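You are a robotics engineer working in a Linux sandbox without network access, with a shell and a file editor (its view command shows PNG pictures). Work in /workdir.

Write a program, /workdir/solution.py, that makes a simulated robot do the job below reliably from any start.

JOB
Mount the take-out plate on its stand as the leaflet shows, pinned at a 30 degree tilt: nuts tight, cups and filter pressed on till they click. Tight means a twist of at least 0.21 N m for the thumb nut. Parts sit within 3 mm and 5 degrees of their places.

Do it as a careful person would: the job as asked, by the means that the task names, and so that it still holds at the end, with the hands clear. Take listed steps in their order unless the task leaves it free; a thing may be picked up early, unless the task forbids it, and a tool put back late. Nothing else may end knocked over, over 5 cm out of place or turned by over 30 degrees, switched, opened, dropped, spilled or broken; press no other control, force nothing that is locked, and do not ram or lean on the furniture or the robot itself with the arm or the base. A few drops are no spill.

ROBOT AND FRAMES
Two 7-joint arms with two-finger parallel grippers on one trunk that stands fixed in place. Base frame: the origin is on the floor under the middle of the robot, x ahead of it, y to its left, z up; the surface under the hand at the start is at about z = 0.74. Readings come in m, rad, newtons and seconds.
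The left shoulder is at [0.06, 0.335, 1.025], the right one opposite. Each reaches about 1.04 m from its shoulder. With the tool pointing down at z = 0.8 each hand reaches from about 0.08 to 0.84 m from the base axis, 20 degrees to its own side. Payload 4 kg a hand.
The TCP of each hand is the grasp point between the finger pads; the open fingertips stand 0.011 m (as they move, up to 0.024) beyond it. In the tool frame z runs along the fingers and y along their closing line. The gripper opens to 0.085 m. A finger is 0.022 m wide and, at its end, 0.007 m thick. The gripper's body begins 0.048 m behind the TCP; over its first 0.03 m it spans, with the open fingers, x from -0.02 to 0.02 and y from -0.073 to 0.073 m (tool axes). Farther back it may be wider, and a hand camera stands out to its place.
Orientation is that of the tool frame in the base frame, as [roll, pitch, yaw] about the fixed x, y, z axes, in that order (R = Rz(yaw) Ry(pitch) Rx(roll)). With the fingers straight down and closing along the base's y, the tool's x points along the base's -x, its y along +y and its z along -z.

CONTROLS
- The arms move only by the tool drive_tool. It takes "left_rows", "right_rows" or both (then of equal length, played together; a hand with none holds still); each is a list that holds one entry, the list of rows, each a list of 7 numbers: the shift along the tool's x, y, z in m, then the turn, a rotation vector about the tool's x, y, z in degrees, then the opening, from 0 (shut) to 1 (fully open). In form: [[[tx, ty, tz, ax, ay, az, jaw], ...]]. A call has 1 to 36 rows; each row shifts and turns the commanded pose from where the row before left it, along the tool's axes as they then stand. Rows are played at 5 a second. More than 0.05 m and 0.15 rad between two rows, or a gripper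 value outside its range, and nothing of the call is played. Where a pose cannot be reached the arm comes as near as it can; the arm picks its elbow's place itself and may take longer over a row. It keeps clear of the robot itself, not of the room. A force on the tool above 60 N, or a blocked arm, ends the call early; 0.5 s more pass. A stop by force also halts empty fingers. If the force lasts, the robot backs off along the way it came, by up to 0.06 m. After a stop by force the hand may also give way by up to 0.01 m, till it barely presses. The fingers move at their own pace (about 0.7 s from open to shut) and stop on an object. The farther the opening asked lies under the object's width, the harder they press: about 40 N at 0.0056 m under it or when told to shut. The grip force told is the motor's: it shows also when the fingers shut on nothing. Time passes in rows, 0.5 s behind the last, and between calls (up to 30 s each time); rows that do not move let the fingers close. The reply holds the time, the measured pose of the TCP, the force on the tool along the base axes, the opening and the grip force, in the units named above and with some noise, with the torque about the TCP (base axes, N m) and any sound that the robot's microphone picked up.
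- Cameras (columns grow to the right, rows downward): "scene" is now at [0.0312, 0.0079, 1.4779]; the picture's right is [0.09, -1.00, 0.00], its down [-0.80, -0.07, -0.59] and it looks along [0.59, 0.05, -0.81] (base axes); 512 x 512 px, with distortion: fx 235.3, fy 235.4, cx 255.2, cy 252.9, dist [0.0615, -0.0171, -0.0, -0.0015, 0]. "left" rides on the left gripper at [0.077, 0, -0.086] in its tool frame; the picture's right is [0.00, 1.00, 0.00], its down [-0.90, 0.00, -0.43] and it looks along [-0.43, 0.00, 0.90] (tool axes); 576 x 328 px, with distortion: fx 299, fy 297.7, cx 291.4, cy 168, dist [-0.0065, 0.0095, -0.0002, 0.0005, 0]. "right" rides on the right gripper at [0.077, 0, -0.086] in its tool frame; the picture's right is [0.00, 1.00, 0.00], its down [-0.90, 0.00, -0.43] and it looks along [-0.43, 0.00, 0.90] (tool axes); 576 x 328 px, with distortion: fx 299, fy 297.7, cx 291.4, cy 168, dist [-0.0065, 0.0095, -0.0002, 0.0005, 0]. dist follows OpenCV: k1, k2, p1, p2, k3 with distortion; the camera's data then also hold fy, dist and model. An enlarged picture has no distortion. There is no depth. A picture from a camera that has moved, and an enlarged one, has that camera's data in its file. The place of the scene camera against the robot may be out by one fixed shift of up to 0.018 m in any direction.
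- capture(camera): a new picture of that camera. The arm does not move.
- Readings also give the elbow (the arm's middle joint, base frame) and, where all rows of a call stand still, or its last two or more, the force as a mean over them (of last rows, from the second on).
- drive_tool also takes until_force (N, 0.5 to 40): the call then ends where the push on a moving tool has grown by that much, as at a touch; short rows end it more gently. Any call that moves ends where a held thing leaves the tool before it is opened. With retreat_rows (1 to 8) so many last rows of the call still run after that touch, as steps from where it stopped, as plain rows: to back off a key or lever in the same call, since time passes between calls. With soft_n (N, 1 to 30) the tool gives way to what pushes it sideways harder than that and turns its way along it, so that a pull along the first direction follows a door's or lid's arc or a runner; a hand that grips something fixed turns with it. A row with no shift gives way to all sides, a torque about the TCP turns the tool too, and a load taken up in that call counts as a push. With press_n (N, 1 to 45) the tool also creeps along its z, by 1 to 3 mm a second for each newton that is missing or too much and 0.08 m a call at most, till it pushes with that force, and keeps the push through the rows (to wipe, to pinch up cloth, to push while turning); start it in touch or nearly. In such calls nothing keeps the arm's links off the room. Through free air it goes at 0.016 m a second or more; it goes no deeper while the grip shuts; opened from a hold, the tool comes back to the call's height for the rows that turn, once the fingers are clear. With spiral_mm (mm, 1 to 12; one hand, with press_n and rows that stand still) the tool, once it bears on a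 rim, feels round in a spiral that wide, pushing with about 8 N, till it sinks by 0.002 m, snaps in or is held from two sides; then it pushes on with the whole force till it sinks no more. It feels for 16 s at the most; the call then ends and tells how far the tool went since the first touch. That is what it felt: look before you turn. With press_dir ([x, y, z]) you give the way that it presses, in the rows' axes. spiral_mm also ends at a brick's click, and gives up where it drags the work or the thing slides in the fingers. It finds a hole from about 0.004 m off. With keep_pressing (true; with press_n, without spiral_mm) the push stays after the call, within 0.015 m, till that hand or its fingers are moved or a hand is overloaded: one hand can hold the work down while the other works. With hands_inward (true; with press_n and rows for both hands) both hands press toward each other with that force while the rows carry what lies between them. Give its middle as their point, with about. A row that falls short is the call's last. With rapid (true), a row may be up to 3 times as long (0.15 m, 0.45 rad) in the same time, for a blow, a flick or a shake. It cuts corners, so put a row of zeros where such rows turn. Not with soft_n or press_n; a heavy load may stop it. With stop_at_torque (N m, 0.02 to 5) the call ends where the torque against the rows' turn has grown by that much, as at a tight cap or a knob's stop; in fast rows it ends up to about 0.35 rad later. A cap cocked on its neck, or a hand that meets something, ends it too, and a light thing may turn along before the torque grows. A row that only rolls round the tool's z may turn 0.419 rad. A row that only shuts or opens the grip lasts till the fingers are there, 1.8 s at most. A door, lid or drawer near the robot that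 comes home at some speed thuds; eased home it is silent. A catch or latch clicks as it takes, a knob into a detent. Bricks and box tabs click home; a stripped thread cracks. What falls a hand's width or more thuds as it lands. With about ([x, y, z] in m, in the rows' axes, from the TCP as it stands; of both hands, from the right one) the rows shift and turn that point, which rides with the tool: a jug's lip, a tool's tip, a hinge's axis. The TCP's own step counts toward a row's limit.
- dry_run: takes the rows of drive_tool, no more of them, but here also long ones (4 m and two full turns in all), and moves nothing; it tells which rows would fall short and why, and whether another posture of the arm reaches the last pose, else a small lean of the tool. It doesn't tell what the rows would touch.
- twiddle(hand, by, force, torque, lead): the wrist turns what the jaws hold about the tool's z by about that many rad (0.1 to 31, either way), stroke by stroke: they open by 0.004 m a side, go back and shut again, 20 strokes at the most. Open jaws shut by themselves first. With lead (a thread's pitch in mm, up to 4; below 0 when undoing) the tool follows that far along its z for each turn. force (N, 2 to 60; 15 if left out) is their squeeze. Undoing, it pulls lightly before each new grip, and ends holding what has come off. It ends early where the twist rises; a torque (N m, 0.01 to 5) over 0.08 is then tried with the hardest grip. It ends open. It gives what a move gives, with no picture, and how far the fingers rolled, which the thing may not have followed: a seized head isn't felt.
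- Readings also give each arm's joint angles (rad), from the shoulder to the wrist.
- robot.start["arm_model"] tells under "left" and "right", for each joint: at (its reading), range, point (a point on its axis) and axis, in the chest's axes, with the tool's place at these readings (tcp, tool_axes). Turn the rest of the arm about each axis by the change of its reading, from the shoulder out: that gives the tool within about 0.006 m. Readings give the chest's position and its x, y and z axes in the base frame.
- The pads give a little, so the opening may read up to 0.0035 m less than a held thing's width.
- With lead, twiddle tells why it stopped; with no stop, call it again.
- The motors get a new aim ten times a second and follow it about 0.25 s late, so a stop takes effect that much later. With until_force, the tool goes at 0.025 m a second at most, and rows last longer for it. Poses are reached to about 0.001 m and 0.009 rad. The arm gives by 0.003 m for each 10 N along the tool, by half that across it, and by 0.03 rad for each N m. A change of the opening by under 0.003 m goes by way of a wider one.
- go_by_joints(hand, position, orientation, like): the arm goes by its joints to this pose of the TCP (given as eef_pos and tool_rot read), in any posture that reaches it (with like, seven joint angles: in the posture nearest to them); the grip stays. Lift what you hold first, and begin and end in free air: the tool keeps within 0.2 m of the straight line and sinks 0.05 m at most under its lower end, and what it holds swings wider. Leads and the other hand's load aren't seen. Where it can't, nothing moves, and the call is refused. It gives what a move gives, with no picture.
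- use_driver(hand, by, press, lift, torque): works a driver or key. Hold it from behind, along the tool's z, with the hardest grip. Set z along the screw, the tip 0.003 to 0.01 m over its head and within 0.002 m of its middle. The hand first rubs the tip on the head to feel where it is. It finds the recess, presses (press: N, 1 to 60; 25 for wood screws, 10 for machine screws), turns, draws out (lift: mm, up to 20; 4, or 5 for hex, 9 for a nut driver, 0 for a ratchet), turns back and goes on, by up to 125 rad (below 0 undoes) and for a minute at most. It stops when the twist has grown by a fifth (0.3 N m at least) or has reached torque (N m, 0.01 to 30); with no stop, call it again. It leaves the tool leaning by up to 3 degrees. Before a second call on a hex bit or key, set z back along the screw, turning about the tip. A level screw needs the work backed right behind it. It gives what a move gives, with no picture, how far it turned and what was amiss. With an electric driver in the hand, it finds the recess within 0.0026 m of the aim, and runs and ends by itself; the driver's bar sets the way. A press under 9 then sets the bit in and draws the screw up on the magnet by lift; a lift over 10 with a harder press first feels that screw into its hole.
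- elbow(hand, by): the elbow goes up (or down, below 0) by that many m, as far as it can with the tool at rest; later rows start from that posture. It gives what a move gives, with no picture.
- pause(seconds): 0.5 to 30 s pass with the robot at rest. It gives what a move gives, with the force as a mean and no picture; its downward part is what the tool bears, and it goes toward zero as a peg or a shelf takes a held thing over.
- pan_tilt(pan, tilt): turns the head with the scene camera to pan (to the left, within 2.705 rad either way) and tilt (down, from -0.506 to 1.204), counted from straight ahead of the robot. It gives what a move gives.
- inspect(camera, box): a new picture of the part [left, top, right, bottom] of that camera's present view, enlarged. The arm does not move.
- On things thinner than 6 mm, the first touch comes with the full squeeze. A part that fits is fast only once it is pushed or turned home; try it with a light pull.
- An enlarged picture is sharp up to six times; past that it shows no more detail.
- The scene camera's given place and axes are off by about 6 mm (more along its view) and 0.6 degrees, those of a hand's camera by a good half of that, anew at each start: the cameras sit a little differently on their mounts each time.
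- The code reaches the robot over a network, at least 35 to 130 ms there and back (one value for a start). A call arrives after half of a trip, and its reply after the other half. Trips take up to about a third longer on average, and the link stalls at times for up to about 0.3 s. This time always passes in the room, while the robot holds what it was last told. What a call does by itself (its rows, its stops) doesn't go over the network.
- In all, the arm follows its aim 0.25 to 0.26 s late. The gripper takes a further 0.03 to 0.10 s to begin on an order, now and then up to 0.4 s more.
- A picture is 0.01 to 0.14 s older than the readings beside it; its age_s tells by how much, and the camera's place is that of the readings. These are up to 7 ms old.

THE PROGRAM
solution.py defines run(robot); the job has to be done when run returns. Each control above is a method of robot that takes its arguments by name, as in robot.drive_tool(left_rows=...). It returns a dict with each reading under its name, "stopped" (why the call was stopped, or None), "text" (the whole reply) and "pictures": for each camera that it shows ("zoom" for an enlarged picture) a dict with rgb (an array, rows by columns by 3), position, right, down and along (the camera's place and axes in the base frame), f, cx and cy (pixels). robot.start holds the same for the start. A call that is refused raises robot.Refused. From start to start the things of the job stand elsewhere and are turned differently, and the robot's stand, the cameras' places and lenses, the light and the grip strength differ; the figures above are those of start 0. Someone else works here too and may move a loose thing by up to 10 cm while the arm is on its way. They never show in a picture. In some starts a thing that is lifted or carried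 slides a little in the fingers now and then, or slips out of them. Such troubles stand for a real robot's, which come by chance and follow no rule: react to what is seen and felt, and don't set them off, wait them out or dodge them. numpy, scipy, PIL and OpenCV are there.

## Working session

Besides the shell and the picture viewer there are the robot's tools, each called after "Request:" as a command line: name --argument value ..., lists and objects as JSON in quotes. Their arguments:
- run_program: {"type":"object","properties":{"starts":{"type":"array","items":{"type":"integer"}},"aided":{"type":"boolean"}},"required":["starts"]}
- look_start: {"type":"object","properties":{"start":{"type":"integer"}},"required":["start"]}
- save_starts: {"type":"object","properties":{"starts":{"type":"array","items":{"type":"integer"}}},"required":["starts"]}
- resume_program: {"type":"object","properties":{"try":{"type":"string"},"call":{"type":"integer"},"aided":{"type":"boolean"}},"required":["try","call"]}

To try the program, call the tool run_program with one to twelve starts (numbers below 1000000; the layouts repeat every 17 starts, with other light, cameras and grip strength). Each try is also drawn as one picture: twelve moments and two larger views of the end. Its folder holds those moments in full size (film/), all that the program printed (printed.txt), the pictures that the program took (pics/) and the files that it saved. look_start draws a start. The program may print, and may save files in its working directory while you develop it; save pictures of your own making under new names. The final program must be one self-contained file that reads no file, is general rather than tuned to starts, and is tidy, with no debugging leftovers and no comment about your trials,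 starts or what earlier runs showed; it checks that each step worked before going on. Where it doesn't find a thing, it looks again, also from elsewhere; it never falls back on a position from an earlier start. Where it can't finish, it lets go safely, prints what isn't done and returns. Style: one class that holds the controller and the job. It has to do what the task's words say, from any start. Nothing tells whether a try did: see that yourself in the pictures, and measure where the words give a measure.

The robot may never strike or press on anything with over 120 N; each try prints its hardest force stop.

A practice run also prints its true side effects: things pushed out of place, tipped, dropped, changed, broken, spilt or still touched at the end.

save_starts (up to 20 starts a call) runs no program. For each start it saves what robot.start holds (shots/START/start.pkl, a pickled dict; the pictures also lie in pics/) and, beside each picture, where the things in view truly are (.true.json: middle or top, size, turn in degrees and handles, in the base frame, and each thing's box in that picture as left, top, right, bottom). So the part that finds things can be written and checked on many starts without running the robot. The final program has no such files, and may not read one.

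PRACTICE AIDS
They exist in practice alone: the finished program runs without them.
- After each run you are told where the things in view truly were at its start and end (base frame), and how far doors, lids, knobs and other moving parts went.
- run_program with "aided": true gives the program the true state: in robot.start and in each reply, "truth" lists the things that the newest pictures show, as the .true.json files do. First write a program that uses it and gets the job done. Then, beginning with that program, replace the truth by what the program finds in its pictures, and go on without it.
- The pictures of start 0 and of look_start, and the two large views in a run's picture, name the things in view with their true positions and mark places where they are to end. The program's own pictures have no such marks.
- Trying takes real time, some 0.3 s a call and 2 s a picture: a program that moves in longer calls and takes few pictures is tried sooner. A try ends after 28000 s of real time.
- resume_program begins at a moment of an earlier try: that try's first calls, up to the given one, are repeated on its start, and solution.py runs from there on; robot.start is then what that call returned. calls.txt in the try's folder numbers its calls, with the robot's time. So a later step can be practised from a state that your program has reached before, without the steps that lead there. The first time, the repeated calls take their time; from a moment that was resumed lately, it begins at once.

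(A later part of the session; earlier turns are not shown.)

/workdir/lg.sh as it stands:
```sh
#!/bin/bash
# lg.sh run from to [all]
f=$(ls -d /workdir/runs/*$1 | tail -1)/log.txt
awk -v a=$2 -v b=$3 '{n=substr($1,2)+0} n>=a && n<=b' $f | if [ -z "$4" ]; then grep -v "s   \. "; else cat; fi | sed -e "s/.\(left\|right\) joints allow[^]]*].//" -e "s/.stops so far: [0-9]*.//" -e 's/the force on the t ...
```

Request:
run_program --starts '[3,4,6,8,9,10,12,13,14,15,16]' --aided true

```text
start 3: the program ran to its end; ended at 1211 s after 410 calls; force stops 0; side effects: none; picture: runs/017_start3/film.png
truly, at the start (base frame, m): take-out plate middle [0.38, 0.374, 0.763], turned -100.0 degrees; locating dowel middle [0.493, -0.359, 0.757], turned 63.0 degrees; locating dowel middle [0.607, -0.209, 0.757], turned -7.0 degrees; index pin middle [0.338, -0.241, 0.75], turned -157.0 degrees; bellows cup middle [0.479, 0.405, 0.753], turned -20.0 degrees; bellows cup middle [0.567, 0.432, 0.753], turned -91.0 degrees; bellows cup middle [0.53, 0.301, 0.763], turned 8.0 degrees; bellows cup middle [0.679, 0.328, 0.753], turned -169.0 degrees; bellows cup middle [0.432, 0.207, 0.753], turned 90.0 degrees; bellows cup middle [0.732, 0.272, 0.753], turned 52.0 degrees; thumb nut middle [0.504, -0.243, 0.748], turned -177.0 degrees; thumb nut middle [0.404, -0.443, 0.748], turned 21.0 degrees; vacuum filter middle [0.319, -0.412, 0.754], turned -132.0 degrees; tilt cradle middle [0.5, 0.002, 0.833], turned to -0.0 degrees (shut 0.0, open 60.0); plate rest middle [0.38, 0.374, 0.746], turned -100.0 degrees; cup board middle [0.555, 0.32, 0.749], turned -90.0 degrees
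truly, at the end (base frame, m): take-out plate middle [0.496, 0.0, 0.841], turned -90.0 degrees; locating dowel middle [0.498, -0.073, 0.837], turned -86.0 degrees; index pin middle [0.452, -0.169, 0.807], turned 7.0 degrees; bellows cup middle [0.519, 0.103, 0.871], turned -56.0 degrees; bellows cup middle [0.489, -0.103, 0.853], turned 139.0 degrees; bellows cup middle [0.458, 0.103, 0.836], turned 140.0 degrees; bellows cup middle [0.458, -0.103, 0.837], turned -111.0 degrees; bellows cup middle [0.489, 0.103, 0.853], turned -104.0 degrees; bellows cup middle [0.519, -0.103, 0.871], turned -23.0 degrees; thumb nut middle [0.494, 0.042, 0.846], turned -112.0 degrees; thumb nut middle [0.494, -0.042, 0.846], turned 92.0 degrees; vacuum filter middle [0.488, 0.0, 0.854], turned -60.0 degrees
truly, parts that move: tilt cradle turns from 0 (shut) to 60 (open) degrees: -0 at the start, -0 to 30.1 on the way, 30.1 at the end
The plate is mounted.

start 4: the program ran to its end; ended at 1206 s after 418 calls; force stops 0; side effects: none; picture: runs/017_start4/film.png
truly, at the start (base frame, m): take-out plate middle [0.359, 0.328, 0.763], turned -93.0 degrees; locating dowel middle [0.644, -0.245, 0.757], turned -136.0 degrees; locating dowel middle [0.402, -0.21, 0.757], turned 129.0 degrees; index pin middle [0.439, -0.222, 0.75], turned -171.0 degrees; bellows cup middle [0.54, 0.427, 0.763], turned -102.0 degrees; bellows cup middle [0.719, 0.416, 0.753], turned 23.0 degrees; bellows cup middle [0.552, 0.323, 0.763], turned -130.0 degrees; bellows cup middle [0.606, 0.335, 0.763], turned -84.0 degrees; bellows cup middle [0.487, 0.299, 0.763], turned 151.0 degrees; bellows cup middle [0.595, 0.22, 0.753], turned 157.0 degrees; thumb nut middle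 [0.56, -0.135, 0.748], turned -102.0 degrees; thumb nut middle [0.584, -0.405, 0.748], turned -92.0 degrees; vacuum filter middle [0.477, -0.399, 0.754], turned 8.0 degrees; tilt cradle middle [0.5, 0.052, 0.833], turned to -0.0 degrees (shut 0.0, open 60.0); plate rest middle [0.377, 0.338, 0.746], turned -95.0 degrees; cup board middle [0.557, 0.362, 0.749], turned -102.0 degrees
truly, at the end (base frame, m): take-out plate middle [0.496, 0.05, 0.841], turned -90.0 degrees; locating dowel middle [0.498, -0.022, 0.837], turned -50.0 degrees; index pin middle [0.452, -0.119, 0.807], turned 140.0 degrees; bellows cup middle [0.458, -0.053, 0.836], turned 106.0 degrees; bellows cup middle [0.519, -0.052, 0.871], turned -70.0 degrees; bellows cup middle [0.458, 0.153, 0.836], turned 168.0 degrees; bellows cup middle [0.489, -0.053, 0.853], turned 152.0 degrees; bellows cup middle [0.488, 0.153, 0.854], turned 54.0 degrees; bellows cup middle [0.519, 0.153, 0.871], turned 55.0 degrees; thumb nut middle [0.494, 0.092, 0.846], turned -76.0 degrees; thumb nut middle [0.494, 0.008, 0.846], turned -7.0 degrees; vacuum filter middle [0.488, 0.05, 0.854], turned 106.0 degrees
truly, parts that move: tilt cradle turns from 0 (shut) to 60 (open) degrees: -0 at the start, -0 to 30.2 on the way, 30 at the end
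The plate is mounted.

start 6: the program ran to its end; ended at 3268 s after 1329 calls; force stops 0; side effects: none; picture: runs/017_start6/film.png
truly, at the start (base frame, m): take-out plate middle [0.38, 0.34, 0.763], turned -87.0 degrees; locating dowel middle [0.387, -0.218, 0.757], turned 124.0 degrees; locating dowel middle [0.658, -0.24, 0.757], turned 23.0 degrees; index pin middle [0.512, -0.24, 0.75], turned 171.0 degrees; bellows cup middle [0.496, 0.373, 0.763], turned 29.0 degrees; bellows cup middle [0.536, 0.445, 0.753], turned 129.0 degrees; bellows cup middle [0.523, 0.308, 0.763], turned -89.0 degrees; bellows cup middle [0.676, 0.37, 0.753], turned -161.0 degrees; bellows cup middle [0.524, 0.248, 0.763], turned -89.0 degrees; bellows cup middle [0.648, 0.316, 0.753], turned 45.0 degrees; thumb nut middle [0.567, -0.205, 0.748], turned 21.0 degrees; thumb nut middle [0.49, -0.358, 0.748], turned -118.0 degrees; vacuum filter middle [0.351, -0.376, 0.754], turned 161.0 degrees; tilt cradle middle [0.5, 0.002, 0.833], turned to -0.0 degrees (shut 0.0, open 60.0); plate rest middle [0.38, 0.34, 0.746], turned -87.0 degrees; cup board middle [0.553, 0.309, 0.749], turned -89.0 degrees
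truly, at the end (base frame, m): take-out plate middle [0.496, -0.001, 0.841], turned -90.0 degrees; locating dowel middle [0.498, 0.073, 0.837], turned 135.0 degrees; locating dowel middle [0.498, -0.073, 0.837], turned -13.0 degrees; index pin middle [0.452, -0.169, 0.807], turned 141.0 degrees; bellows cup middle [0.458, -0.104, 0.836], turned -99.0 degrees; bellows cup middle [0.458, 0.102, 0.836], turned 59.0 degrees; bellows cup middle [0.519, -0.104, 0.871], turned -124.0 degrees; bellows cup middle [0.489, -0.104, 0.853], turned -146.0 degrees; bellows cup middle [0.489, 0.102, 0.853], turned 105.0 degrees; bellows cup middle [0.519, 0.102, 0.871], turned -53.0 degrees; thumb nut middle [0.494, 0.042, 0.846], turned 41.0 degrees; thumb nut middle [0.494, -0.042, 0.846], turned -37.0 degrees; vacuum filter middle [0.488, -0.001, 0.854], turned -135.0 degrees
truly, parts that move: tilt cradle turns from 0 (shut) to 60 (open) degrees: -0 at the start, -0 to 30.1 on the way, 30 at the end
The plate is mounted.

start 8: the program ran to its end; ended at 882 s after 282 calls; force stops 0; side effects: none; picture: runs/017_start8/film.png
truly, at the start (base frame, m): take-out plate middle [0.283, 0.351, 0.763], turned -86.0 degrees; locating dowel middle [0.353, -0.423, 0.757], turned -130.0 degrees; index pin middle [0.26, -0.228, 0.75], turned 177.0 degrees; bellows cup middle [0.422, 0.452, 0.753], turned -180.0 degrees; bellows cup middle [0.558, 0.36, 0.753], turned -122.0 degrees; bellows cup middle [0.37, 0.284, 0.753], turned 74.0 degrees; bellows cup middle [0.5, 0.316, 0.763], turned 37.0 degrees; bellows cup middle [0.411, 0.273, 0.763], turned -172.0 degrees; bellows cup middle [0.571, 0.205, 0.753], turned 41.0 degrees; thumb nut middle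 [0.335, -0.231, 0.748], turned 9.0 degrees; thumb nut middle [0.393, -0.347, 0.748], turned -118.0 degrees; vacuum filter middle [0.383, -0.225, 0.754], turned 95.0 degrees; tilt cradle middle [0.4, 0.002, 0.833], turned to -0.0 degrees (shut 0.0, open 60.0); cup board middle [0.455, 0.32, 0.749], turned -90.0 degrees; leaflet middle [0.724, -0.072, 0.873], turned -101.0 degrees; dowel holder middle [0.46, -0.35, 0.752], turned -90.0 degrees
truly, at the end (base frame, m): take-out plate middle [0.396, 0.0, 0.841], turned -90.0 degrees; locating dowel middle [0.238, -0.045, 0.757], turned -80.0 degrees; locating dowel middle [0.353, -0.423, 0.757], turned -130.0 degrees; index pin middle [0.352, -0.169, 0.807], turned 7.0 degrees; bellows cup middle [0.422, 0.452, 0.753], turned -180.0 degrees; bellows cup middle [0.558, 0.36, 0.753], turned -122.0 degrees; bellows cup middle [0.37, 0.284, 0.753], turned 74.0 degrees; bellows cup middle [0.5, 0.316, 0.763], turned 37.0 degrees; bellows cup middle [0.411, 0.273, 0.763], turned -172.0 degrees; bellows cup middle [0.571, 0.205, 0.753], turned 41.0 degrees; thumb nut middle [0.394, 0.042, 0.846], turned -41.0 degrees; thumb nut middle [0.392, -0.042, 0.849], turned -142.0 degrees; vacuum filter middle [0.383, -0.225, 0.754], turned 95.0 degrees
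truly, parts that move: tilt cradle turns from 0 (shut) to 60 (open) degrees: -0 at the start, -0 to 30.2 on the way, 30 at the end
Giving up: there were too many setbacks.
Not done: right thumb nut, left dowel, right dowel, filter, middle left cup, front left cup, rear left cup, middle right cup, front right cup, rear right cup.

start 9: the program ran to its end; ended at 1095 s after 402 calls; force stops 0; side effects: none; picture: runs/017_start9/film.png
truly, at the start (base frame, m): take-out plate middle [0.461, 0.352, 0.761], turned -111.0 degrees; locating dowel middle [0.647, -0.126, 0.757], turned 68.0 degrees; locating dowel middle [0.492, -0.007, 0.757], turned 116.0 degrees; index pin middle [0.482, -0.152, 0.75], turned -160.0 degrees; bellows cup middle [0.623, 0.5, 0.763], turned 120.0 degrees; bellows cup middle [0.845, 0.445, 0.753], turned 42.0 degrees; bellows cup middle [0.585, 0.427, 0.763], turned 144.0 degrees; bellows cup middle [0.817, 0.367, 0.753], turned -90.0 degrees; bellows cup middle [0.778, 0.223, 0.753], turned -22.0 degrees; bellows cup middle [0.703, 0.236, 0.753], turned -125.0 degrees; thumb nut middle [0.464, -0.223, 0.748], turned -51.0 degrees; thumb nut middle [0.554, -0.237, 0.748], turned 52.0 degrees; vacuum filter middle [0.558, -0.373, 0.754], turned 168.0 degrees; tilt cradle middle [0.6, 0.102, 0.833], turned to -0.0 degrees (shut 0.0, open 60.0); plate rest middle [0.474, 0.393, 0.746], turned -102.0 degrees; cup board middle [0.642, 0.43, 0.749], turned -85.0 degrees
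truly, at the end (base frame, m): take-out plate middle [0.596, 0.1, 0.841], turned 90.0 degrees; locating dowel middle [0.598, 0.028, 0.837], turned 70.0 degrees; locating dowel middle [0.598, 0.173, 0.837], turned 60.0 degrees; index pin middle [0.552, -0.069, 0.807], turned 142.0 degrees; bellows cup middle [0.558, -0.003, 0.836], turned 72.0 degrees; bellows cup middle [0.619, -0.003, 0.871], turned -138.0 degrees; bellows cup middle [0.589, -0.003, 0.853], turned 59.0 degrees; bellows cup middle [0.619, 0.203, 0.871], turned 18.0 degrees; bellows cup middle [0.558, 0.203, 0.836], turned -140.0 degrees; bellows cup middle [0.588, 0.203, 0.853], turned 155.0 degrees; thumb nut middle [0.594, 0.058, 0.846], turned -10.0 degrees; thumb nut middle [0.594, 0.142, 0.846], turned 96.0 degrees; vacuum filter middle [0.588, 0.1, 0.854], turned -114.0 degrees
truly, parts that move: tilt cradle turns from 0 (shut) to 60 (open) degrees: -0 at the start, -0 to 30.1 on the way, 30 at the end
The plate is mounted.

start 10: the program ran to its end; ended at 2003 s after 589 calls; force stops 0; side effects: none; picture: runs/017_start10/film.png
truly, at the start (base frame, m): take-out plate middle [0.502, 0.367, 0.763], turned -83.0 degrees; locating dowel middle [0.601, -0.417, 0.757], turned -148.0 degrees; locating dowel middle [0.712, -0.174, 0.757], turned -123.0 degrees; index pin middle [0.598, -0.237, 0.75], turned -141.0 degrees; bellows cup middle [0.623, 0.409, 0.763], turned -72.0 degrees; bellows cup middle [0.691, 0.482, 0.75], turned -146.0 degrees; bellows cup middle [0.635, 0.365, 0.763], turned 42.0 degrees; bellows cup middle [0.802, 0.276, 0.753], turned -58.0 degrees; bellows cup middle [0.718, 0.128, 0.753], turned -129.0 degrees; bellows cup middle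 [0.709, 0.045, 0.753], turned 131.0 degrees; thumb nut middle [0.535, -0.219, 0.748], turned 11.0 degrees; thumb nut middle [0.667, -0.215, 0.748], turned -151.0 degrees; vacuum filter middle [0.518, -0.345, 0.754], turned -1.0 degrees; tilt cradle middle [0.6, 0.002, 0.833], turned to -0.0 degrees (shut 0.0, open 60.0); plate rest middle [0.475, 0.343, 0.746], turned -81.0 degrees; dowel holder middle [0.66, -0.35, 0.752], turned -90.0 degrees
truly, at the end (base frame, m): take-out plate middle [0.596, 0.001, 0.841], turned -90.0 degrees; locating dowel middle [0.598, -0.073, 0.837], turned -175.0 degrees; index pin middle [0.552, -0.169, 0.807], turned 136.0 degrees; bellows cup middle [0.558, 0.104, 0.836], turned -161.0 degrees; bellows cup middle [0.619, -0.102, 0.871], turned -25.0 degrees; bellows cup middle [0.619, 0.104, 0.871], turned 77.0 degrees; bellows cup middle [0.589, -0.102, 0.853], turned -97.0 degrees; bellows cup middle [0.558, -0.102, 0.836], turned 109.0 degrees; bellows cup middle [0.589, 0.104, 0.853], turned 158.0 degrees; thumb nut middle [0.594, 0.042, 0.846], turned 67.0 degrees; thumb nut middle [0.594, -0.042, 0.846], turned 102.0 degrees; vacuum filter middle [0.588, 0.001, 0.854], turned 76.0 degrees
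truly, parts that move: tilt cradle turns from 0 (shut) to 60 (open) degrees: -0 at the start, -0 to 30.1 on the way, 30.1 at the end
The plate is mounted.

start 12: the program ran to its end; ended at 1220 s after 407 calls; force stops 0; side effects: none; picture: runs/017_start12/film.png
truly, at the start (base frame, m): take-out plate middle [0.39, 0.317, 0.763], turned -101.0 degrees; locating dowel middle [0.7, -0.331, 0.757], turned 3.0 degrees; locating dowel middle [0.648, -0.019, 0.757], turned 23.0 degrees; index pin middle [0.427, -0.184, 0.75], turned -146.0 degrees; bellows cup middle [0.489, 0.374, 0.75], turned -83.0 degrees; bellows cup middle [0.573, 0.509, 0.75], turned 167.0 degrees; bellows cup middle [0.564, 0.355, 0.763], turned 159.0 degrees; bellows cup middle [0.705, 0.321, 0.753], turned -117.0 degrees; bellows cup middle [0.576, 0.287, 0.763], turned 13.0 degrees; bellows cup middle [0.709, 0.25, 0.753], turned -46.0 degrees; thumb nut middle [0.6, -0.151, 0.748], turned -108.0 degrees; thumb nut middle [0.499, -0.443, 0.748], turned 178.0 degrees; vacuum filter middle [0.465, -0.349, 0.754], turned -55.0 degrees; tilt cradle middle [0.55, 0.052, 0.833], turned to -0.0 degrees (shut 0.0, open 60.0); plate rest middle [0.405, 0.296, 0.746], turned -91.0 degrees; dowel holder middle [0.61, -0.3, 0.752], turned -90.0 degrees
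truly, at the end (base frame, m): take-out plate middle [0.546, 0.05, 0.841], turned 90.0 degrees; locating dowel middle [0.548, -0.023, 0.837], turned 52.0 degrees; index pin middle [0.502, -0.119, 0.807], turned 123.0 degrees; bellows cup middle [0.538, 0.153, 0.853], turned 140.0 degrees; bellows cup middle [0.569, -0.053, 0.871], turned 154.0 degrees; bellows cup middle [0.508, 0.153, 0.836], turned 101.0 degrees; bellows cup middle [0.539, -0.053, 0.853], turned -114.0 degrees; bellows cup middle [0.569, 0.153, 0.871], turned -62.0 degrees; bellows cup middle [0.508, -0.053, 0.836], turned -97.0 degrees; thumb nut middle [0.544, 0.092, 0.846], turned -66.0 degrees; thumb nut middle [0.544, 0.008, 0.846], turned -82.0 degrees; vacuum filter middle [0.538, 0.05, 0.854], turned 6.0 degrees
truly, parts that move: tilt cradle turns from 0 (shut) to 60 (open) degrees: -0 at the start, -0 to 30.3 on the way, 30.1 at the end
The plate is mounted.

start 13: the program ran to its end; ended at 1435 s after 535 calls; force stops 0; side effects: none; picture: runs/017_start13/film.png
truly, at the start (base frame, m): take-out plate middle [0.666, -0.113, 0.763], turned -136.0 degrees; locating dowel middle [0.536, -0.602, 0.757], turned 120.0 degrees; locating dowel middle [0.49, -0.661, 0.757], turned -50.0 degrees; index pin middle [0.31, -0.596, 0.75], turned 125.0 degrees; bellows cup middle [0.791, -0.103, 0.753], turned 42.0 degrees; bellows cup middle [0.893, -0.403, 0.753], turned 56.0 degrees; bellows cup middle [0.773, -0.178, 0.753], turned -60.0 degrees; bellows cup middle [0.865, -0.382, 0.75], turned 40.0 degrees; bellows cup middle [0.672, -0.27, 0.753], turned -43.0 degrees; bellows cup middle [0.775, -0.358, 0.763], turned 38.0 degrees; thumb nut middle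 [0.204, -0.551, 0.748], turned -70.0 degrees; vacuum filter middle [0.213, -0.639, 0.754], turned 73.0 degrees; tilt cradle middle [0.532, -0.459, 0.833], turned to -0.0 degrees (shut 0.0, open 60.0); dowel holder middle [0.325, -0.75, 0.752], turned -135.0 degrees; plate rest middle [0.666, -0.113, 0.746], turned -136.0 degrees
truly, at the end (base frame, m): take-out plate middle [0.527, -0.457, 0.841], turned -135.0 degrees; locating dowel middle [0.477, -0.51, 0.837], turned -123.0 degrees; locating dowel middle [0.581, -0.407, 0.837], turned -1.0 degrees; index pin middle [0.377, -0.545, 0.807], turned 98.0 degrees; bellows cup middle [0.574, -0.357, 0.836], turned 112.0 degrees; bellows cup middle [0.471, -0.546, 0.871], turned -126.0 degrees; bellows cup middle [0.595, -0.379, 0.853], turned 32.0 degrees; bellows cup middle [0.428, -0.503, 0.836], turned 161.0 degrees; bellows cup middle [0.617, -0.4, 0.871], turned 103.0 degrees; bellows cup middle [0.449, -0.524, 0.853], turned -68.0 degrees; thumb nut middle [0.556, -0.426, 0.846], turned -11.0 degrees; thumb nut middle [0.496, -0.485, 0.846], turned 97.0 degrees; vacuum filter middle [0.522, -0.451, 0.854], turned -80.0 degrees; dowel holder middle [0.325, -0.75, 0.752], turned -135.0 degrees
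truly, parts that move: tilt cradle turns from 0 (shut) to 60 (open) degrees: -0 at the start, -0 to 30.3 on the way, 30.1 at the end
The plate is mounted.

start 14: the program ran to its end; ended at 249 s after 107 calls; force stops 0; side effects: none; picture: runs/017_start14/film.png
truly, at the start (base frame, m): take-out plate middle [0.231, 0.601, 0.763], turned -39.0 degrees; locating dowel middle [0.455, 0.363, 0.757], turned -155.0 degrees; bellows cup middle [0.339, 0.621, 0.753], turned 140.0 degrees; bellows cup middle [0.436, 0.828, 0.753], turned -27.0 degrees; bellows cup middle [0.572, 0.576, 0.753], turned -145.0 degrees; bellows cup middle [0.506, 0.653, 0.753], turned 51.0 degrees; thumb nut middle [0.798, 0.102, 0.748], turned 163.0 degrees; thumb nut middle [1.003, 0.203, 0.748], turned 21.0 degrees; vacuum filter middle [0.905, 0.093, 0.754], turned -69.0 degrees; tilt cradle middle [0.565, 0.426, 0.833], turned to -0.0 degrees (shut 0.0, open 60.0); leaflet middle [0.696, 0.697, 0.873], turned -36.0 degrees; cup board middle [0.378, 0.689, 0.749], turned -45.0 degrees
truly, at the end (base frame, m): take-out plate middle [0.231, 0.601, 0.763], turned -39.0 degrees; locating dowel middle [0.455, 0.363, 0.757], turned -155.0 degrees; locating dowel middle [0.781, 0.275, 0.757], turned 59.0 degrees; index pin middle [0.651, 0.271, 0.807], turned 53.0 degrees; bellows cup middle [0.249, 0.747, 0.753], turned 56.0 degrees; bellows cup middle [0.319, 0.831, 0.753], turned 124.0 degrees; bellows cup middle [0.339, 0.621, 0.753], turned 140.0 degrees; bellows cup middle [0.436, 0.828, 0.753], turned -27.0 degrees; thumb nut middle [0.798, 0.102, 0.748], turned 163.0 degrees; thumb nut middle [1.003, 0.203, 0.748], turned 21.0 degrees; vacuum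 filter middle [0.905, 0.093, 0.754], turned -69.0 degrees; cup board middle [0.378, 0.689, 0.749], turned -45.0 degrees
truly, parts that move: tilt cradle turns from 0 (shut) to 60 (open) degrees: -0 at the start, -0 to 30.1 on the way, 30 at the end
Giving up: there were too many setbacks.
Not done: plate, left thumb nut, right thumb nut, left dowel, right dowel, filter, middle left cup, front left cup, rear left cup, middle right cup, front right cup, rear right cup.

start 15: the program ran to its end; ended at 1186 s after 427 calls; force stops 0; side effects: none; picture: runs/017_start15/film.png
truly, at the start (base frame, m): take-out plate middle [0.47, 0.32, 0.763], turned -83.0 degrees; locating dowel middle [0.656, -0.228, 0.757], turned 36.0 degrees; locating dowel middle [0.581, -0.331, 0.757], turned 11.0 degrees; index pin middle [0.497, -0.254, 0.75], turned -166.0 degrees; bellows cup middle [0.721, 0.465, 0.753], turned 35.0 degrees; bellows cup middle [0.645, 0.444, 0.753], turned 151.0 degrees; bellows cup middle [0.568, 0.36, 0.753], turned -166.0 degrees; bellows cup middle [0.664, 0.372, 0.763], turned 91.0 degrees; bellows cup middle [0.596, 0.302, 0.763], turned -6.0 degrees; bellows cup middle [0.727, 0.193, 0.753], turned -46.0 degrees; thumb nut middle [0.486, -0.193, 0.748], turned -96.0 degrees; thumb nut middle [0.59, -0.396, 0.748], turned -130.0 degrees; vacuum filter middle [0.471, -0.374, 0.754], turned -176.0 degrees; tilt cradle middle [0.6, 0.002, 0.833], turned to -0.0 degrees (shut 0.0, open 60.0); leaflet middle [0.816, -0.101, 0.873], turned -88.0 degrees; plate rest middle [0.47, 0.32, 0.746], turned -83.0 degrees
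truly, at the end (base frame, m): take-out plate middle [0.596, 0.0, 0.841], turned -90.0 degrees; locating dowel middle [0.598, -0.073, 0.837], turned -140.0 degrees; index pin middle [0.552, -0.169, 0.807], turned 155.0 degrees; bellows cup middle [0.619, -0.103, 0.871], turned -40.0 degrees; bellows cup middle [0.619, 0.103, 0.871], turned 19.0 degrees; bellows cup middle [0.589, 0.103, 0.853], turned 74.0 degrees; bellows cup middle [0.589, -0.103, 0.853], turned 106.0 degrees; bellows cup middle [0.558, 0.103, 0.836], turned -24.0 degrees; bellows cup middle [0.558, -0.103, 0.836], turned -94.0 degrees; thumb nut middle [0.594, 0.042, 0.846], turned -140.0 degrees; thumb nut middle [0.594, -0.042, 0.846], turned -62.0 degrees; vacuum filter middle [0.588, 0.0, 0.854], turned -87.0 degrees
truly, parts that move: tilt cradle turns from 0 (shut) to 60 (open) degrees: -0 at the start, -0 to 30.1 on the way, 30 at the end
The plate is mounted.

start 16: the program ran to its end; ended at 1169 s after 409 calls; force stops 0; side effects: none; picture: runs/017_start16/film.png
truly, at the start (base frame, m): take-out plate middle [0.457, 0.283, 0.763], turned -92.0 degrees; locating dowel middle [0.576, -0.3, 0.757], turned -2.0 degrees; locating dowel middle [0.646, -0.255, 0.757], turned -153.0 degrees; index pin middle [0.53, -0.211, 0.75], turned 151.0 degrees; bellows cup middle [0.694, 0.445, 0.753], turned -61.0 degrees; bellows cup middle [0.881, 0.382, 0.753], turned -119.0 degrees; bellows cup middle [0.586, 0.269, 0.763], turned -77.0 degrees; bellows cup middle [0.588, 0.342, 0.763], turned 18.0 degrees; bellows cup middle [0.599, 0.21, 0.763], turned -77.0 degrees; bellows cup middle [0.707, 0.223, 0.75], turned 111.0 degrees; thumb nut middle [0.568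, -0.373, 0.748], turned -180.0 degrees; thumb nut middle [0.6, -0.424, 0.748], turned -117.0 degrees; vacuum filter middle [0.487, -0.417, 0.754], turned 49.0 degrees; plate rest middle [0.457, 0.283, 0.746], turned -92.0 degrees; cup board middle [0.615, 0.275, 0.749], turned -77.0 degrees; tilt cradle middle [0.6, 0.002, 0.833], turned to -0.0 degrees (shut 0.0, open 60.0)
truly, at the end (base frame, m): take-out plate middle [0.596, -0.001, 0.841], turned -90.0 degrees; locating dowel middle [0.598, -0.073, 0.837], turned 38.0 degrees; index pin middle [0.552, -0.169, 0.807], turned 8.0 degrees; bellows cup middle [0.558, -0.104, 0.836], turned -98.0 degrees; bellows cup middle [0.619, -0.104, 0.871], turned 117.0 degrees; bellows cup middle [0.558, 0.102, 0.836], turned -165.0 degrees; bellows cup middle [0.588, 0.103, 0.854], turned -109.0 degrees; bellows cup middle [0.619, 0.102, 0.871], turned -149.0 degrees; bellows cup middle [0.588, -0.104, 0.854], turned -9.0 degrees; thumb nut middle [0.594, 0.042, 0.846], turned -118.0 degrees; thumb nut middle [0.594, -0.042, 0.846], turned -52.0 degrees; vacuum filter middle [0.588, -0.001, 0.854], turned 134.0 degrees
truly, parts that move: tilt cradle turns from 0 (shut) to 60 (open) degrees: -0 at the start, -0 to 30.2 on the way, 30.1 at the end
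The plate is mounted.
```

```bash
cd /workdir; ./an.sh 017 | uniq -f 3 | cut -c1-185
```

```text
== 017_start3 The plate is mounted.
  #45 108s again index pin S [-161. -242.5 11.7] tilt 87.8 score 1.02 moved [-0. -0.2 0.8 -0.6 0. 0.] err [0.4 -1. 3.4] truetilt 90 priorerr [0.3 -0.3 3.4]
  #52 118s hold index pin S [-47.4 -239.7 67.9] tilt 89.8 score 0.45 moved [0. 0. 0. 0. -0. -0.] err [1.5 0.1 -3.7] truetilt 91 priorerr [1.5 0.1 -3.7]
  #65 140s ! go_by_joints the robot refused a move (it found no way there; nothing moved) S [-307.6 -670.6 398.1]
  #65 140s Setback: the robot refused a move (it found no way there; nothing moved).
  #112 252s hold thumb nut S [-35.7 40.5 156.6] tilt 30.2 score 0.62 moved [0. 0. 0. 0. 0. 0.] err [-2.6 0. 0.7] truetilt 30 priorerr [-2.6 0. 0.7]
  #121 441s ! go_by_joints the robot refused a move (it found no way there; nothing moved) S [-18.2 42.3 124.3]
  #121 441s Setback: the robot refused a move (it found no way there; nothing moved).
  #133 460s again thumb nut S [-95. -443.3 10.9] tilt 0.1 score 1.07 moved [0.2 -0.1 -0. -0. 0. 0.] err [-0.1 0. 4.6] truetilt 0 priorerr [0.1 0.1 4.6]
  #139 473s hold thumb nut S [-35.8 -42.5 155.9] tilt 29.9 score 0.51 moved [0. -0. 0. 0. 0. -0.] err [0.1 0.6 -4.] truetilt 30 priorerr [0.1 0.6 -4.]
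  #207 818s again filter S [-178.7 -412.5 16.3] tilt 0.1 score 1.25 moved [-0.6 0.4 -0. 0. -0. -0.] err [1.2 0. 4.] truetilt 0 priorerr [0.7 0.6 4.]
  #213 831s hold filter S [-38.6 0.3 162.8] tilt 29.8 score 0.55 moved [-0. 0. 0. 0. 0. 0.] err [1. 0.8 -4.6] truetilt 30 priorerr [1. 0.8 -4.6]
  #231 871s again cup S [-68.8 207.2 15.4] tilt 0.0 score 1.17 moved [-0.4 0.7 -0. -0. -0. -0.] err [-0.2 0.5 4.1] truetilt 0 priorerr [-0.4 -0.3 4.1]
  #237 884s hold cup S [-36.8 103. 161.9] tilt 29.8 score 0.63 moved [-0. 0. 0. -0. 0. -0.] err [-0. -0. -3.9] truetilt 30 priorerr [-0. -0. -3.9]
  #330 1063s ! drive_tool the cup slipped out of the fingers S [-80.6 223.4 117.3]
  #331 1063s LOST [(array([-25.8, 262.9, 8.3]), 90), (array([231.2, 272.6, 11.3]), 0)]
  #410 1211s END real 1781 cpu 75 30.23 [1.2 0.1] [-0.7  0.1]
== 017_start4 The plate is mounted.
  #47 113s again index pin S [-61. -269.1 7.6] tilt 90.1 score 1.04 moved [0. -0.5 -3.8 0.2 -0. 0.] err [0.4 2.9 0.1] truetilt 90 priorerr [-0. -0.9 0.]
  #53 121s hold index pin S [-48.6 -238. 69.5] tilt 91.0 score 0.50 moved [1.4 0. -0.5 0. -0.9 0.] err [-3.2 0.2 -0.1] truetilt 90 priorerr [-2.5 0.2 0.8]
  #78 169s again plate S [-141.3 277.8 24.3] tilt 0.4 score 1.08 moved [-0.6 -0.2 -0. -0. -0. 0.] err [-0.8 -0.3 3.7] truetilt 0 priorerr [-1.4 -0.4 3.7]
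  #84 182s hold plate S [-37.9 -1.8 158.4] tilt 30.1 score 0.45 moved [0. 0. 0. 0. 0. -0.] err [-0.7 -0.3 -3.4] truetilt 30 priorerr [-0.7 -0.3 -3.4]
  #100 209s again thumb nut S [60.4 -185.9 10.5] tilt 0.0 score 1.08 moved [-0.1 -0.1 -0. -0. 0. -0.] err [0.7 -0.6 4.9] truetilt 0 priorerr [0.5 -0.5 4.9]
  #106 218s hold thumb nut S [139.7 -69.9 67.9] tilt 0.2 score 0.60 moved [-0. 0. 0. 0. 0. -0.] err [-0.6 0.3 -4.3] truetilt 0 priorerr [-0.6 0.3 -4.3]
  #120 245s again thumb nut S [139.7 -70.2 11.7] tilt 0.0 score 1.05 moved [0.4 0.2 -0. 0. 0. 0.] err [-0.2 -0.8 6.1] truetilt 0 priorerr [-0.2 -0.3 6.1]
  #126 258s hold thumb nut S [-35. 42.2 156.4] tilt 30.0 score 0.53 moved [0. 0. 0. -0. 0. 0.] err [0.4 -0.1 -5.7] truetilt 30 priorerr [0.4 -0.1 -5.7]
  #150 491s again thumb nut S [83.1 -455.5 11.9] tilt 0.1 score 1.06 moved [0.1 -0.1 -0. 0. 0. 0.] err [-0.2 -0.2 6.3] truetilt 0 priorerr [-0.1 -0.1 6.3]
  #156 505s hold thumb nut S [-34.4 -42.1 154.7] tilt 29.9 score 0.52 moved [0. 0. -0. 0. -0. 0.] err [-0.3 0.4 -5.6] truetilt 30 priorerr [-0.3 0.4 -5.6]
  #179 737s again dowel S [-98.7 -260.2 20.] tilt 0.1 score 0.91 moved [0.4 -0.2 -0. -0. 0. 0.] err [-0.4 -0.2 5.4] truetilt 0 priorerr [-0.4 0.3 5.4]
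  #185 750s hold dowel S [-32.7 74.6 150.7] tilt 30.0 score 0.41 moved [-0. 0. 0. 0. 0. -0.] err [0.4 0.3 -5.] truetilt 31 priorerr [0.4 0.3 -5.]
  #202 782s again dowel S [143. -295.2 19.5] tilt 0.0 score 0.91 moved [0.1 -0.3 -0. -0. 0. 0.] err [-0.6 0.2 4.9] truetilt 0 priorerr [-0.6 -0.1 4.9]
  #208 796s hold dowel S [-32. -71.1 153.2] tilt 30.1 score 0.55 moved [0. 0. 0. 0. -0. -0.] err [0. -0.7 -4.6] truetilt 31 priorerr [0. -0.7 -4.6]
  #224 828s again filter S [-23.6 -449.4 17.2] tilt 0.0 score 0.00 moved [-0. -0. 0. 0. 0. -0.] err [-51. 17.8 5.6] truetilt 0 priorerr [-51. 17.8 5.6]
  #224 828s Setback: the filter is no longer where it was.
  #234 846s again filter S [70.4 -481.7 16.4] tilt 0.0 score 1.28 moved [0.1 -0.1 -0. -0. -0. 0.] err [0.1 0.6 4.9] truetilt 0 priorerr [0.1 0.6 4.9]
  #240 861s hold filter S [-38.6 -0. 161.8] tilt 29.9 score 0.64 moved [0. -0. 0. -0. -0. -0.] err [-0.9 -0.2 -4.9] truetilt 30 priorerr [-0.9 -0.2 -4.9]
  #260 907s again cup S [-11. 251.2 25.8] tilt 0.0 score 1.01 moved [-4. 1.2 -0. 0. -0. -0.] err [1.6 2.3 5.2] truetilt 0 priorerr [-2.1 0.3 5.2]
  #266 920s hold cup S [-38.2 103.4 163.] tilt 30.3 score 0.48 moved [0. 0. 0. 0. -0. -0.] err [1.4 0.4 -5.] truetilt 30 priorerr [1.4 0.4 -5.]
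  #418 1206s END real 1695 cpu 77 30.21 [-1.2 -0.1] [1.3 0.1]
== 017_start6 The plate is mounted.
  #108 228s again thumb nut S [67.7 -204. 7.5] tilt 0.1 score 0.00 moved [0. -0. 0. -0. 0. -0.] err [-41.7 52.9 0.2] truetilt 0 priorerr [-41.7 52.9 0.2]
  #108 228s Setback: the thumb nut is no longer where it was.
  #123 261s ! drive_tool the thumb nut slipped out of the fingers S [-49.4 41.5 162.1]
  #124 261s LOST [(array([-16. , 15. , 21.3]), 180), (array([-9.4, -358. , 7.3]), 0)]
  #135 281s again thumb nut S [-17.7 14.8 24.7] tilt 179.9 score 0.84 moved [-0.1 0.5 0. 0. 0. 0.] err [-1.7 -0.2 3.4] truetilt 180 priorerr [-1.6 0.3 3.4]
  #141 293s hold thumb nut S [-38.2 -251.1 72.] tilt 97.0 score 0.50 moved [0.5 0. -0. 0. 7.1 -0.] err [1. 0.6 -3.4] truetilt 90 priorerr [-0.2 0.6 -4.4]
  #243 840s ! drive_tool the dowel slipped out of the fingers S [-25.8 -211.3 121.]
  #244 840s LOST [(array([-18.7, -193. , 6.3]), 90)]
  #1027 2605s Setback: no loose dowel is to be seen.
  #1070 2724s ! drive_tool the dowel slipped out of the fingers S [78.3 -238.7 79.7]
  #1071 2724s LOST [(array([6.4, -257. , 6.3]), 90)]
  #1157 2931s ! drive_tool the cup slipped out of the fingers S [-32.5 259.1 131.4]
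  #1158 2931s LOST [(array([-4.6, 373. , 22.3]), 0), (array([35.3, 445.1, 12.3]), 0), (array([9.5, 285. , 19.3]), 90), (array([175.4, 370.3, 12.3]), 0), (array([23.6, 248. , 22.3]), 0),
  #1329 3268s END real 3640 cpu 446 30.41 [-1.3 -0. ] [-1.5  0. ]
== 017_start8 : right thumb nut, left dowel, right dowel, filter, middle left cup, front left cup, rear left cup, middle right cup, front right cup, rear right cup.
  #50 108s hold index pin S [-47.8 -238.6 64.4] tilt 83.9 score 0.48 moved [-4.6 0.1 -0.6 0. 6.2 0.] err [0.7 0.2 1.9] truetilt 90 priorerr [1.4 0.1 0.1]
  #146 574s ! go_by_joints the robot refused a move (it found no way there; nothing moved) S [-20.3 -42. 130.3]
  #146 574s Setback: the robot refused a move (it found no way there; nothing moved).
  #172 637s Setback: no loose thumb nut is to be seen.
  #282 882s END real 1268 cpu 39 29.99 [-1.5 -0. ]
== 017_start9 The plate is mounted.
  #326 970s Setback: the fingers did not close on the part.
  #402 1095s END real 1609 cpu 70 29.71 [-1.2 -0. ] [-1.4 -0.2]
== 017_start10 The plate is mounted.
  #144 496s ! drive_tool the thumb nut slipped out of the fingers S [-77.5 -41.6 109.4]
  #145 496s LOST [(array([-79.1, -65. , 22.5]), 180)]
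  #157 516s again thumb nut S [-79.9 -64.7 20.7] tilt 0.0 score 0.97 moved [-1.2 -0.5 0. -0. -0. -0.] err [-0.8 0.2 -1.8] truetilt 180 priorerr [0.6 0.1 -1.8]
  #163 525s hold thumb nut S [-35.2 -42.5 155.6] tilt 30.1 score 0.38 moved [0. 0. 0. 0. -0. -0.] err [0.8 -0.1 2.9] truetilt 149 priorerr [0.8 -0.1 2.9]
  #181 992s Setback: the thumb nut does not run down tight.
  #184 999s hold thumb nut S [-128.1 -250.8 67.3] tilt 8.5 score 0.39 moved [-3.3 -0. -1.1 0. 8.4 0.] err [2.1 -0.3 1.2] truetilt 180 priorerr [-0.1 -0.3 -0.]
  #198 1036s again thumb nut S [-132.1 -249.2 3.6] tilt 0.1 score 0.90 moved [-0.1 0.1 0. 0. 0. 0.] err [0. 0.8 -6.9] truetilt 172 priorerr [0. 0.7 -6.9]
  #203 1046s ! drive_tool the thumb nut slipped out of the fingers S [-77.5 -43.1 106.2]
  #204 1046s LOST [(array([-107.1, -53. , 14.5]), 90)]
  #241 1142s ! drive_tool the thumb nut slipped out of the fingers S [-99.4 -264.2 85.8]
  #242 1142s LOST [(array([-15.1, -329. , 14.5]), 90)]
  #330 1484s ! drive_tool the dowel slipped out of the fingers S [-58.2 -72.2 155.7]
  #331 1484s LOST [(array([-123.1, -107. , 7.5]), 90)]
  #589 2003s END real 2378 cpu 103 29.79 [-1.5  0.3] [-1.6  0. ]
== 017_start12 The plate is mounted.
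  #407 1220s END real 1655 cpu 77 30.14 [-1.3  0.2] [-1.5 -0.2]
== 017_start13 The plate is mounted.
  #398 1159s Setback: the front right cup is not in its place.
  #535 1435s END real 1885 cpu 106 30.19 [ 1.4 -0.1] [-1.3 -0.2]
== 017_start14 , right thumb nut, left dowel, right dowel, filter, middle left cup, front left cup, rear left cup, middle right cup, front right cup, rear right cup.
  #73 180s Setback: the index pin is not fully home.
  #107 249s END real 552 cpu 10 30.05 [-2. -0.] [-1.7  0.6] [-1.5  0.2] [-1.7  0.1] [-1.6  0. ] [-1.7  0.2]
== 017_start15 The plate is mounted.
  #282 916s Setback: the fingers did not close on the part.
  #373 1091s Setback: the cup sits askew in the fingers.
  #427 1186s END real 1624 cpu 79 30.03 [-0.5  0.7] [-0.8  0.3]
== 017_start16 The plate is mounted.
  #409 1169s END real 1588 cpu 75 30.01 [-1.6 -0.3] [-1.5 -0.3]
```

```bash
cd /workdir && for s in 3 4 6 8 9 10 12 13 14 15 16; do ./lg.sh 017_start$s 0 40 | grep " stand " | tail -2 | cut -c1-100| tr '\n' ' '; echo; done; ./lg.sh 017_start14 66 80 all; ./lg.sh 017_start8 141 147 all; ./lg.sh 017_start13 384 440 | cut -c1-220;  ./lg.sh 017_start9 318 340 ;  ./lg.sh 017_start9 323 326 all; ./lg.sh 017_start15 274 295;  ./lg.sh 017_start15 280 282 all; ./lg.sh 017_start15 360 400
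```

```text
#13 31s stand [500.1 0.1 742.3 -0. 0. -0.] [array([500., 0., 835.])] 15 #23 58s stand [500. 0. 741.7 -0. -0. -0.2] [array([500., 0., 835.])] 21 
#13 32s stand [500.1 50. 743.5 -0. -0. -0.] [array([500., 50., 835.])] 16 #23 59s stand [500. 50.2 742.4 -0. 0. 0.1] [array([500., 50., 835.])] 24 
#14 37s stand [500. 0. 740.7 -0. -0. -0.] [array([500., 0., 835.])] 18 #24 63s stand [500. -0. 740.7 -0. -0. -0.1] [array([500., 0., 835.])] 22 
#13 32s stand [399.9 -0.1 738.9 0. 0. 0.] [array([400., 0., 835.])] 26 #22 54s stand [400. -0.1 738.7 0. 0. 0.] [array([400., 0., 835.])] 34 
#13 30s stand [600.2 100.4 739.3 -0. 0. 0.1] [array([600., 100., 835.])] 27 #23 56s stand [600.1 100.5 739.6 -0. 0. 0.1] [array([600., 100., 835.])] 37 
#13 32s stand [600.2 0.1 739.9 0. -0. -0.1] [array([600., 0., 835.])] 27 #24 68s stand [600.1 -0. 739.6 0. -0. -0.] [array([600., 0., 835.])] 41 
#14 33s stand [550.2 50.3 738.9 0. 0. 0.1] [array([550., 50., 835.])] 36 #24 61s stand [550.1 50.1 739.1 0. 0. 0.1] [array([550., 50., 835.])] 50 
#13 29s stand [530.3 -459.6 740.2 0. -0. -44.8] [array([530., -460., 835.])] 23 #23 64s stand [530.2 -459.5 740.4 -0. -0. -44.9] [array([530., -460., 835.])] 35 
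#14 38s stand [565.8 424.3 739.7 0. 0. 45.] [array([566., 424., 835.])] 20 #24 78s stand [565.7 424.3 740. 0. -0. 45.1] [array([566., 424., 835.])] 36 
#13 34s stand [600. 0.2 740.2 0. -0. -0.1] [array([600., 0., 835.])] 29 #24 69s stand [600.1 0.3 739.8 0. -0. 0.] [array([600., 0., 835.])] 44 
#13 35s stand [600. -0.3 740.6 -0. 0. -0.1] [array([600., 0., 835.])] 13 #24 71s stand [600.1 0. 739.9 -0. -0. -0.] [array([600., 0., 835.])] 26 
#66 162s . go_by r [683.7 -431.8 1029.9] F [-0.5 -0.5 0.3] gap 85.4 
#67 167s . go_by r [713.8 193.6 888.1] F [-0.8 0.3 -0.2] gap 85.4 
#68 168s . go_by r [714.3 193.6 819.1] F [0. 0.8 0.4] gap 85.4 
#69 170s . drive r [714. 193.8 818.4] F [0.7 0.3 0.2] gap 0.0 
#70 172s . drive r [687.6 220.5 817.3] F [0. -0.4 0.1] gap 0.0 {'until_force': 10} 
#71 177s . drive r [677.1 230.3 819.8] F [4.4 -5.2 1.] gap 0.0 {'until_force': 8} 
#71 177s in [-2. -0.9 -0. 0.3 0.5 0.1] 
#72 178s . drive r [677.9 229.9 820.7] F [2.1 -1.5 0.7] gap 5.0 
#73 180s . go_by r [712.8 195.8 820.4] F [0.4 0.5 -0.3] gap 5.7 
#73 180s Setback: the index pin is not fully home.
#74 182s . go_by r [714.3 193.9 818.6] F [-0.2 0.7 0.1] gap 5.7 
#75 183s . drive r [714.3 193.9 818.4] F [0.4 0.6 1.1] gap 0.0 
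#76 186s . drive r [687.9 219.5 818.4] F [0.2 0.6 -0.2] gap 0.0 {'until_force': 10} 
#77 190s . drive r [677.4 230.6 819.2] F [5.2 -3.9 0.] gap 0.0 {'until_force': 12} 
#77 190s in [-1.7 -0.8 0.6 0.1 0.6 0.1] 
#78 192s . drive r [677.6 230.1 818.9] F [0.4 -2.7 -1.5] gap 6.9 
#79 193s . go_by r [713.5 194.9 819.6] F [-0.5 0.7 -0.8] gap 6.6 
#79 193s Setback: the index pin is not fully home.
#80 194s . go_by r [713.4 193.8 817.8] F [-0.7 -0.3 0.4] gap 6.6 
#141 483s . drive r [371.4 -42.3 884.8] F [0.2 -0.2 -0.7] gap 27.4 {'until_force': 5} 
#142 485s . drive r [378.5 -41.6 871.] F [0.2 0.1 0.2] gap 27.4 {'until_force': 5} ['stopped in row 11: FORCE
#142 485s in [0.4 0.4 -8.8 -0. -0.1 0.1] 
#143 511s . twidd r [379.5 -42. 870.7] F [-0.1 -0.5 0.1] gap 41.8 ['fingers rolled: 6.999', 'strokes: 3']
#144 512s . go_by r [378.6 -42.3 870.7] F [-0.4 0.3 0.5] gap 41.8 
#145 574s . twidd r [379.8 -42.1 869.] F [-0.2 -0.2 0.4] gap 41.8 ['fingers rolled: 13.614', 'strokes: 5']
#146 574s ! go_by_joints the robot refused a move (it found no way there; nothing moved) S [-20.3 -42. 130.3] [1.8 0.6 1.1 2.2 -0.6 0.3 -2.7] [1.8 0.6 1.1 2.2 -0.6 0.3 -2.7] [379.7 -42.1 868
#146 574s Setback: the robot refused a move (it found no way there; nothing moved).
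#147 576s . go_by r [350.4 -42.1 919.] F [0.1 -1.2 0.5] gap 41.8 
#385 1128s examine cup S [140.5 109.9 9.6] tilt 90.0 score 1.20 err [0.3 0.1 0.] truetilt 90 
#385 1128s plan right rest [153.5 16.4 10.] up 0 [inf inf inf inf 19.7 inf] lean 90 part in tool [18.5 0. 20.3]
#388 1141s again cup S [140.7 109.9 9.6] tilt 90.0 score 1.21 moved [-0. 0. -0.3 0.1 0. 0.] err [0.4 -0.2 0.] truetilt 90 priorerr [0.3 0.1 0.] 
#394 1150s hold cup S [140.1 20.5 70.3] tilt 89.9 score 0.44 moved [0. -0. 0. 0. 0. -0.] err [-0.1 0.1 -0.7] truetilt 90 priorerr [-0.1 0.1 -0.7] 
#398 1159s Setback: the front right cup is not in its place.
#405 1173s examine cup S [140.1 20.1 9.6] tilt 90.1 score 1.03 err [-0.5 -0.3 0.] truetilt 90 
#405 1173s plan right rest [153.5 143.6 10.] up 0 [inf inf inf inf 19.8 inf] lean 90 part in tool [18.5 0. 20.3]
#408 1183s again cup S [140.2 20.3 9.6] tilt 90.1 score 1.20 moved [-0. -0.1 -0.1 0.3 0. 0.] err [-0.3 -0.2 0.] truetilt 90 priorerr [-0.5 -0.3 0.] 
#414 1192s hold cup S [140.7 139.7 70.2] tilt 89.9 score 0.33 moved [0. -0. -0. -0. 0. 0.] err [-0.5 0.3 -0.6] truetilt 90 priorerr [-0.5 0.3 -0.6] 
#425 1215s examine cup S [140.9 140.8 9.6] tilt 90.0 score 1.05 err [0.4 -0.4 0.] truetilt 90 
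#425 1215s plan right rest [153.5 -193.6 10.] up 0 [inf inf inf inf 20.7 inf] lean 90 part in tool [18.5 0. 20.3]
#428 1222s again cup S [140.8 141.1 9.6] tilt 90.0 score 1.16 moved [-0. -0.3 0. 0.1 0. 0.] err [0.6 -0.1 0.] truetilt 90 priorerr [0.4 -0.4 0.] 
#434 1233s hold cup S [140. -189.3 69.2] tilt 90.1 score 0.40 moved [0. -0. 0. -0. 0. -0.] err [0.6 -0.3 0.4] truetilt 90 priorerr [0.6 -0.3 0.4] 
#320 959s examine cup S [24. 399.7 23.9] tilt 0.0 score 1.10 err [0.3 0.2 0.5] truetilt 0 
#320 959s plan left final [inf 3.1] lean 0 part in tool [0. 0. 34.8]
#323 966s again cup S [24.2 399.3 23.9] tilt 0.0 score 1.16 moved [0.2 -0.4 0. 0. -0. 0.] err [0.4 -0.2 0.5] truetilt 0 priorerr [0.3 0.2 0.5] 
#326 970s Setback: the fingers did not close on the part.
#335 982s examine cup S [33.9 340.3 23.9] tilt 0.0 score 1.28 err [0.3 -0.2 0.5] truetilt 0 
#335 982s plan left final [inf 4.8] lean 0 part in tool [0. 0. 34.8]
#338 989s again cup S [33.7 340.7 23.9] tilt 0.0 score 1.25 moved [-0.1 -0.5 0. 0. -0. 0.] err [0. 0.2 0.5] truetilt 0 priorerr [0.3 -0.2 0.5] 
#323 966s again cup S [24.2 399.3 23.9] tilt 0.0 score 1.16 moved [0.2 -0.4 0. 0. -0. 0.] err [0.4 -0.2 0.5] truetilt 0 priorerr [0.3 0.2 0.5] 
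#324 967s . drive l [623.6 500.6 814.8] F [0.4 -0.4 0.2] gap 30.2 
#325 969s . drive l [623.3 500. 784.] F [-0.7 0.7 0.4] gap 30.2 {'until_force': 6} 
#326 970s . drive l [623.2 500. 784.1] F [0.2 0.7 0.] gap 0.1 
#326 970s Setback: the fingers did not close on the part.
#276 902s examine cup S [64. 371.8 23.7] tilt 0.0 score 0.83 err [-0.2 0.1 0.5] truetilt 0 
#276 902s plan left final [inf 4.4] lean 15 part in tool [4.8 0. 34.2]
#279 912s again cup S [64. 371.3 23.7] tilt 0.0 score 1.26 moved [-0. 0.5 0. -0. -0. 0.] err [-0.1 -0.3 0.5] truetilt 0 priorerr [-0.2 0.1 0.5] 
#282 916s Setback: the fingers did not close on the part.
#291 930s examine cup S [45.9 443.9 13.7] tilt 0.0 score 1.04 err [0.6 0.2 0.5] truetilt 0 
#291 930s plan left final [inf 2.4] lean 15 part in tool [4.8 0. 34.2]
#294 938s again cup S [46.1 443.9 13.7] tilt 0.0 score 1.14 moved [0. 0.3 0. -0. -0. -0.] err [0.9 0.2 0.5] truetilt 0 priorerr [0.6 0.2 0.5] 
#280 913s . drive l [668.2 370.7 814.9] F [0.3 0.1 0.3] gap 30.3 
#281 915s . drive l [667.2 370.4 783.3] F [-0.6 -0.1 0.8] gap 30.3 {'until_force': 6} 
#282 916s . drive l [667.3 370.5 783.5] F [0.1 0.5 0.5] gap 0.1 
#282 916s Setback: the fingers did not close on the part.
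#363 1068s examine cup S [121. 464.9 13.7] tilt 0.0 score 0.83 err [-0.2 0.2 0.5] truetilt 0 
#363 1068s plan left final [inf 1.3] lean 0 part in tool [0. 0. 34.8]
#366 1074s again cup S [120.6 464.3 13.7] tilt 0.0 score 1.17 moved [0.1 0.7 0. -0. 0. 0.] err [-0.7 -0.3 0.5] truetilt 0 priorerr [-0.2 0.2 0.5] 
#373 1091s hold cup S [-5.9 -103. 178.8] tilt 29.9 score 0.18 moved [0. 0. 0. 0. 0. 0.] err [0.2 -0.7 0.5] truetilt 30 priorerr [0.2 -0.7 0.5] 
#373 1091s Setback: the cup sits askew in the fingers.
#375 1097s hold cup S [-129.9 -219.6 73.2] tilt 0.2 score 0.30 moved [0. 0. 0. -0. -0. -0.] err [0.5 0.2 -0.] truetilt 0 priorerr [0.5 0.2 -0.] 
#386 1118s examine cup S [-131.2 -220.5 13.7] tilt 0.0 score 0.84 err [0.1 -0.3 0.5] truetilt 0 
#386 1118s plan left final [1.9 1.3] lean 0 part in tool [0. 0. 34.8]
#389 1132s again cup S [-131.7 -220.4 13.7] tilt 0.0 score 1.05 moved [-0.1 0.6 0. -0. -0. 0.] err [-0.5 -0.2 0.5] truetilt 0 priorerr [0.1 -0.3 0.5] 
#395 1143s hold cup S [-8. -102.8 177.] tilt 29.8 score 0.25 moved [-0. -0. 0. -0. -0. 0.] err [0.8 0.5 -0.2] truetilt 29 priorerr [0.8 0.5 -0.2] 
#397 1148s in [0.7 -0.4 -5.5 0.1 0.2 -0.1] 
#398 1150s in [0.8 -0.5 -0.1 0.2 0.1 -0.1] clicked
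```

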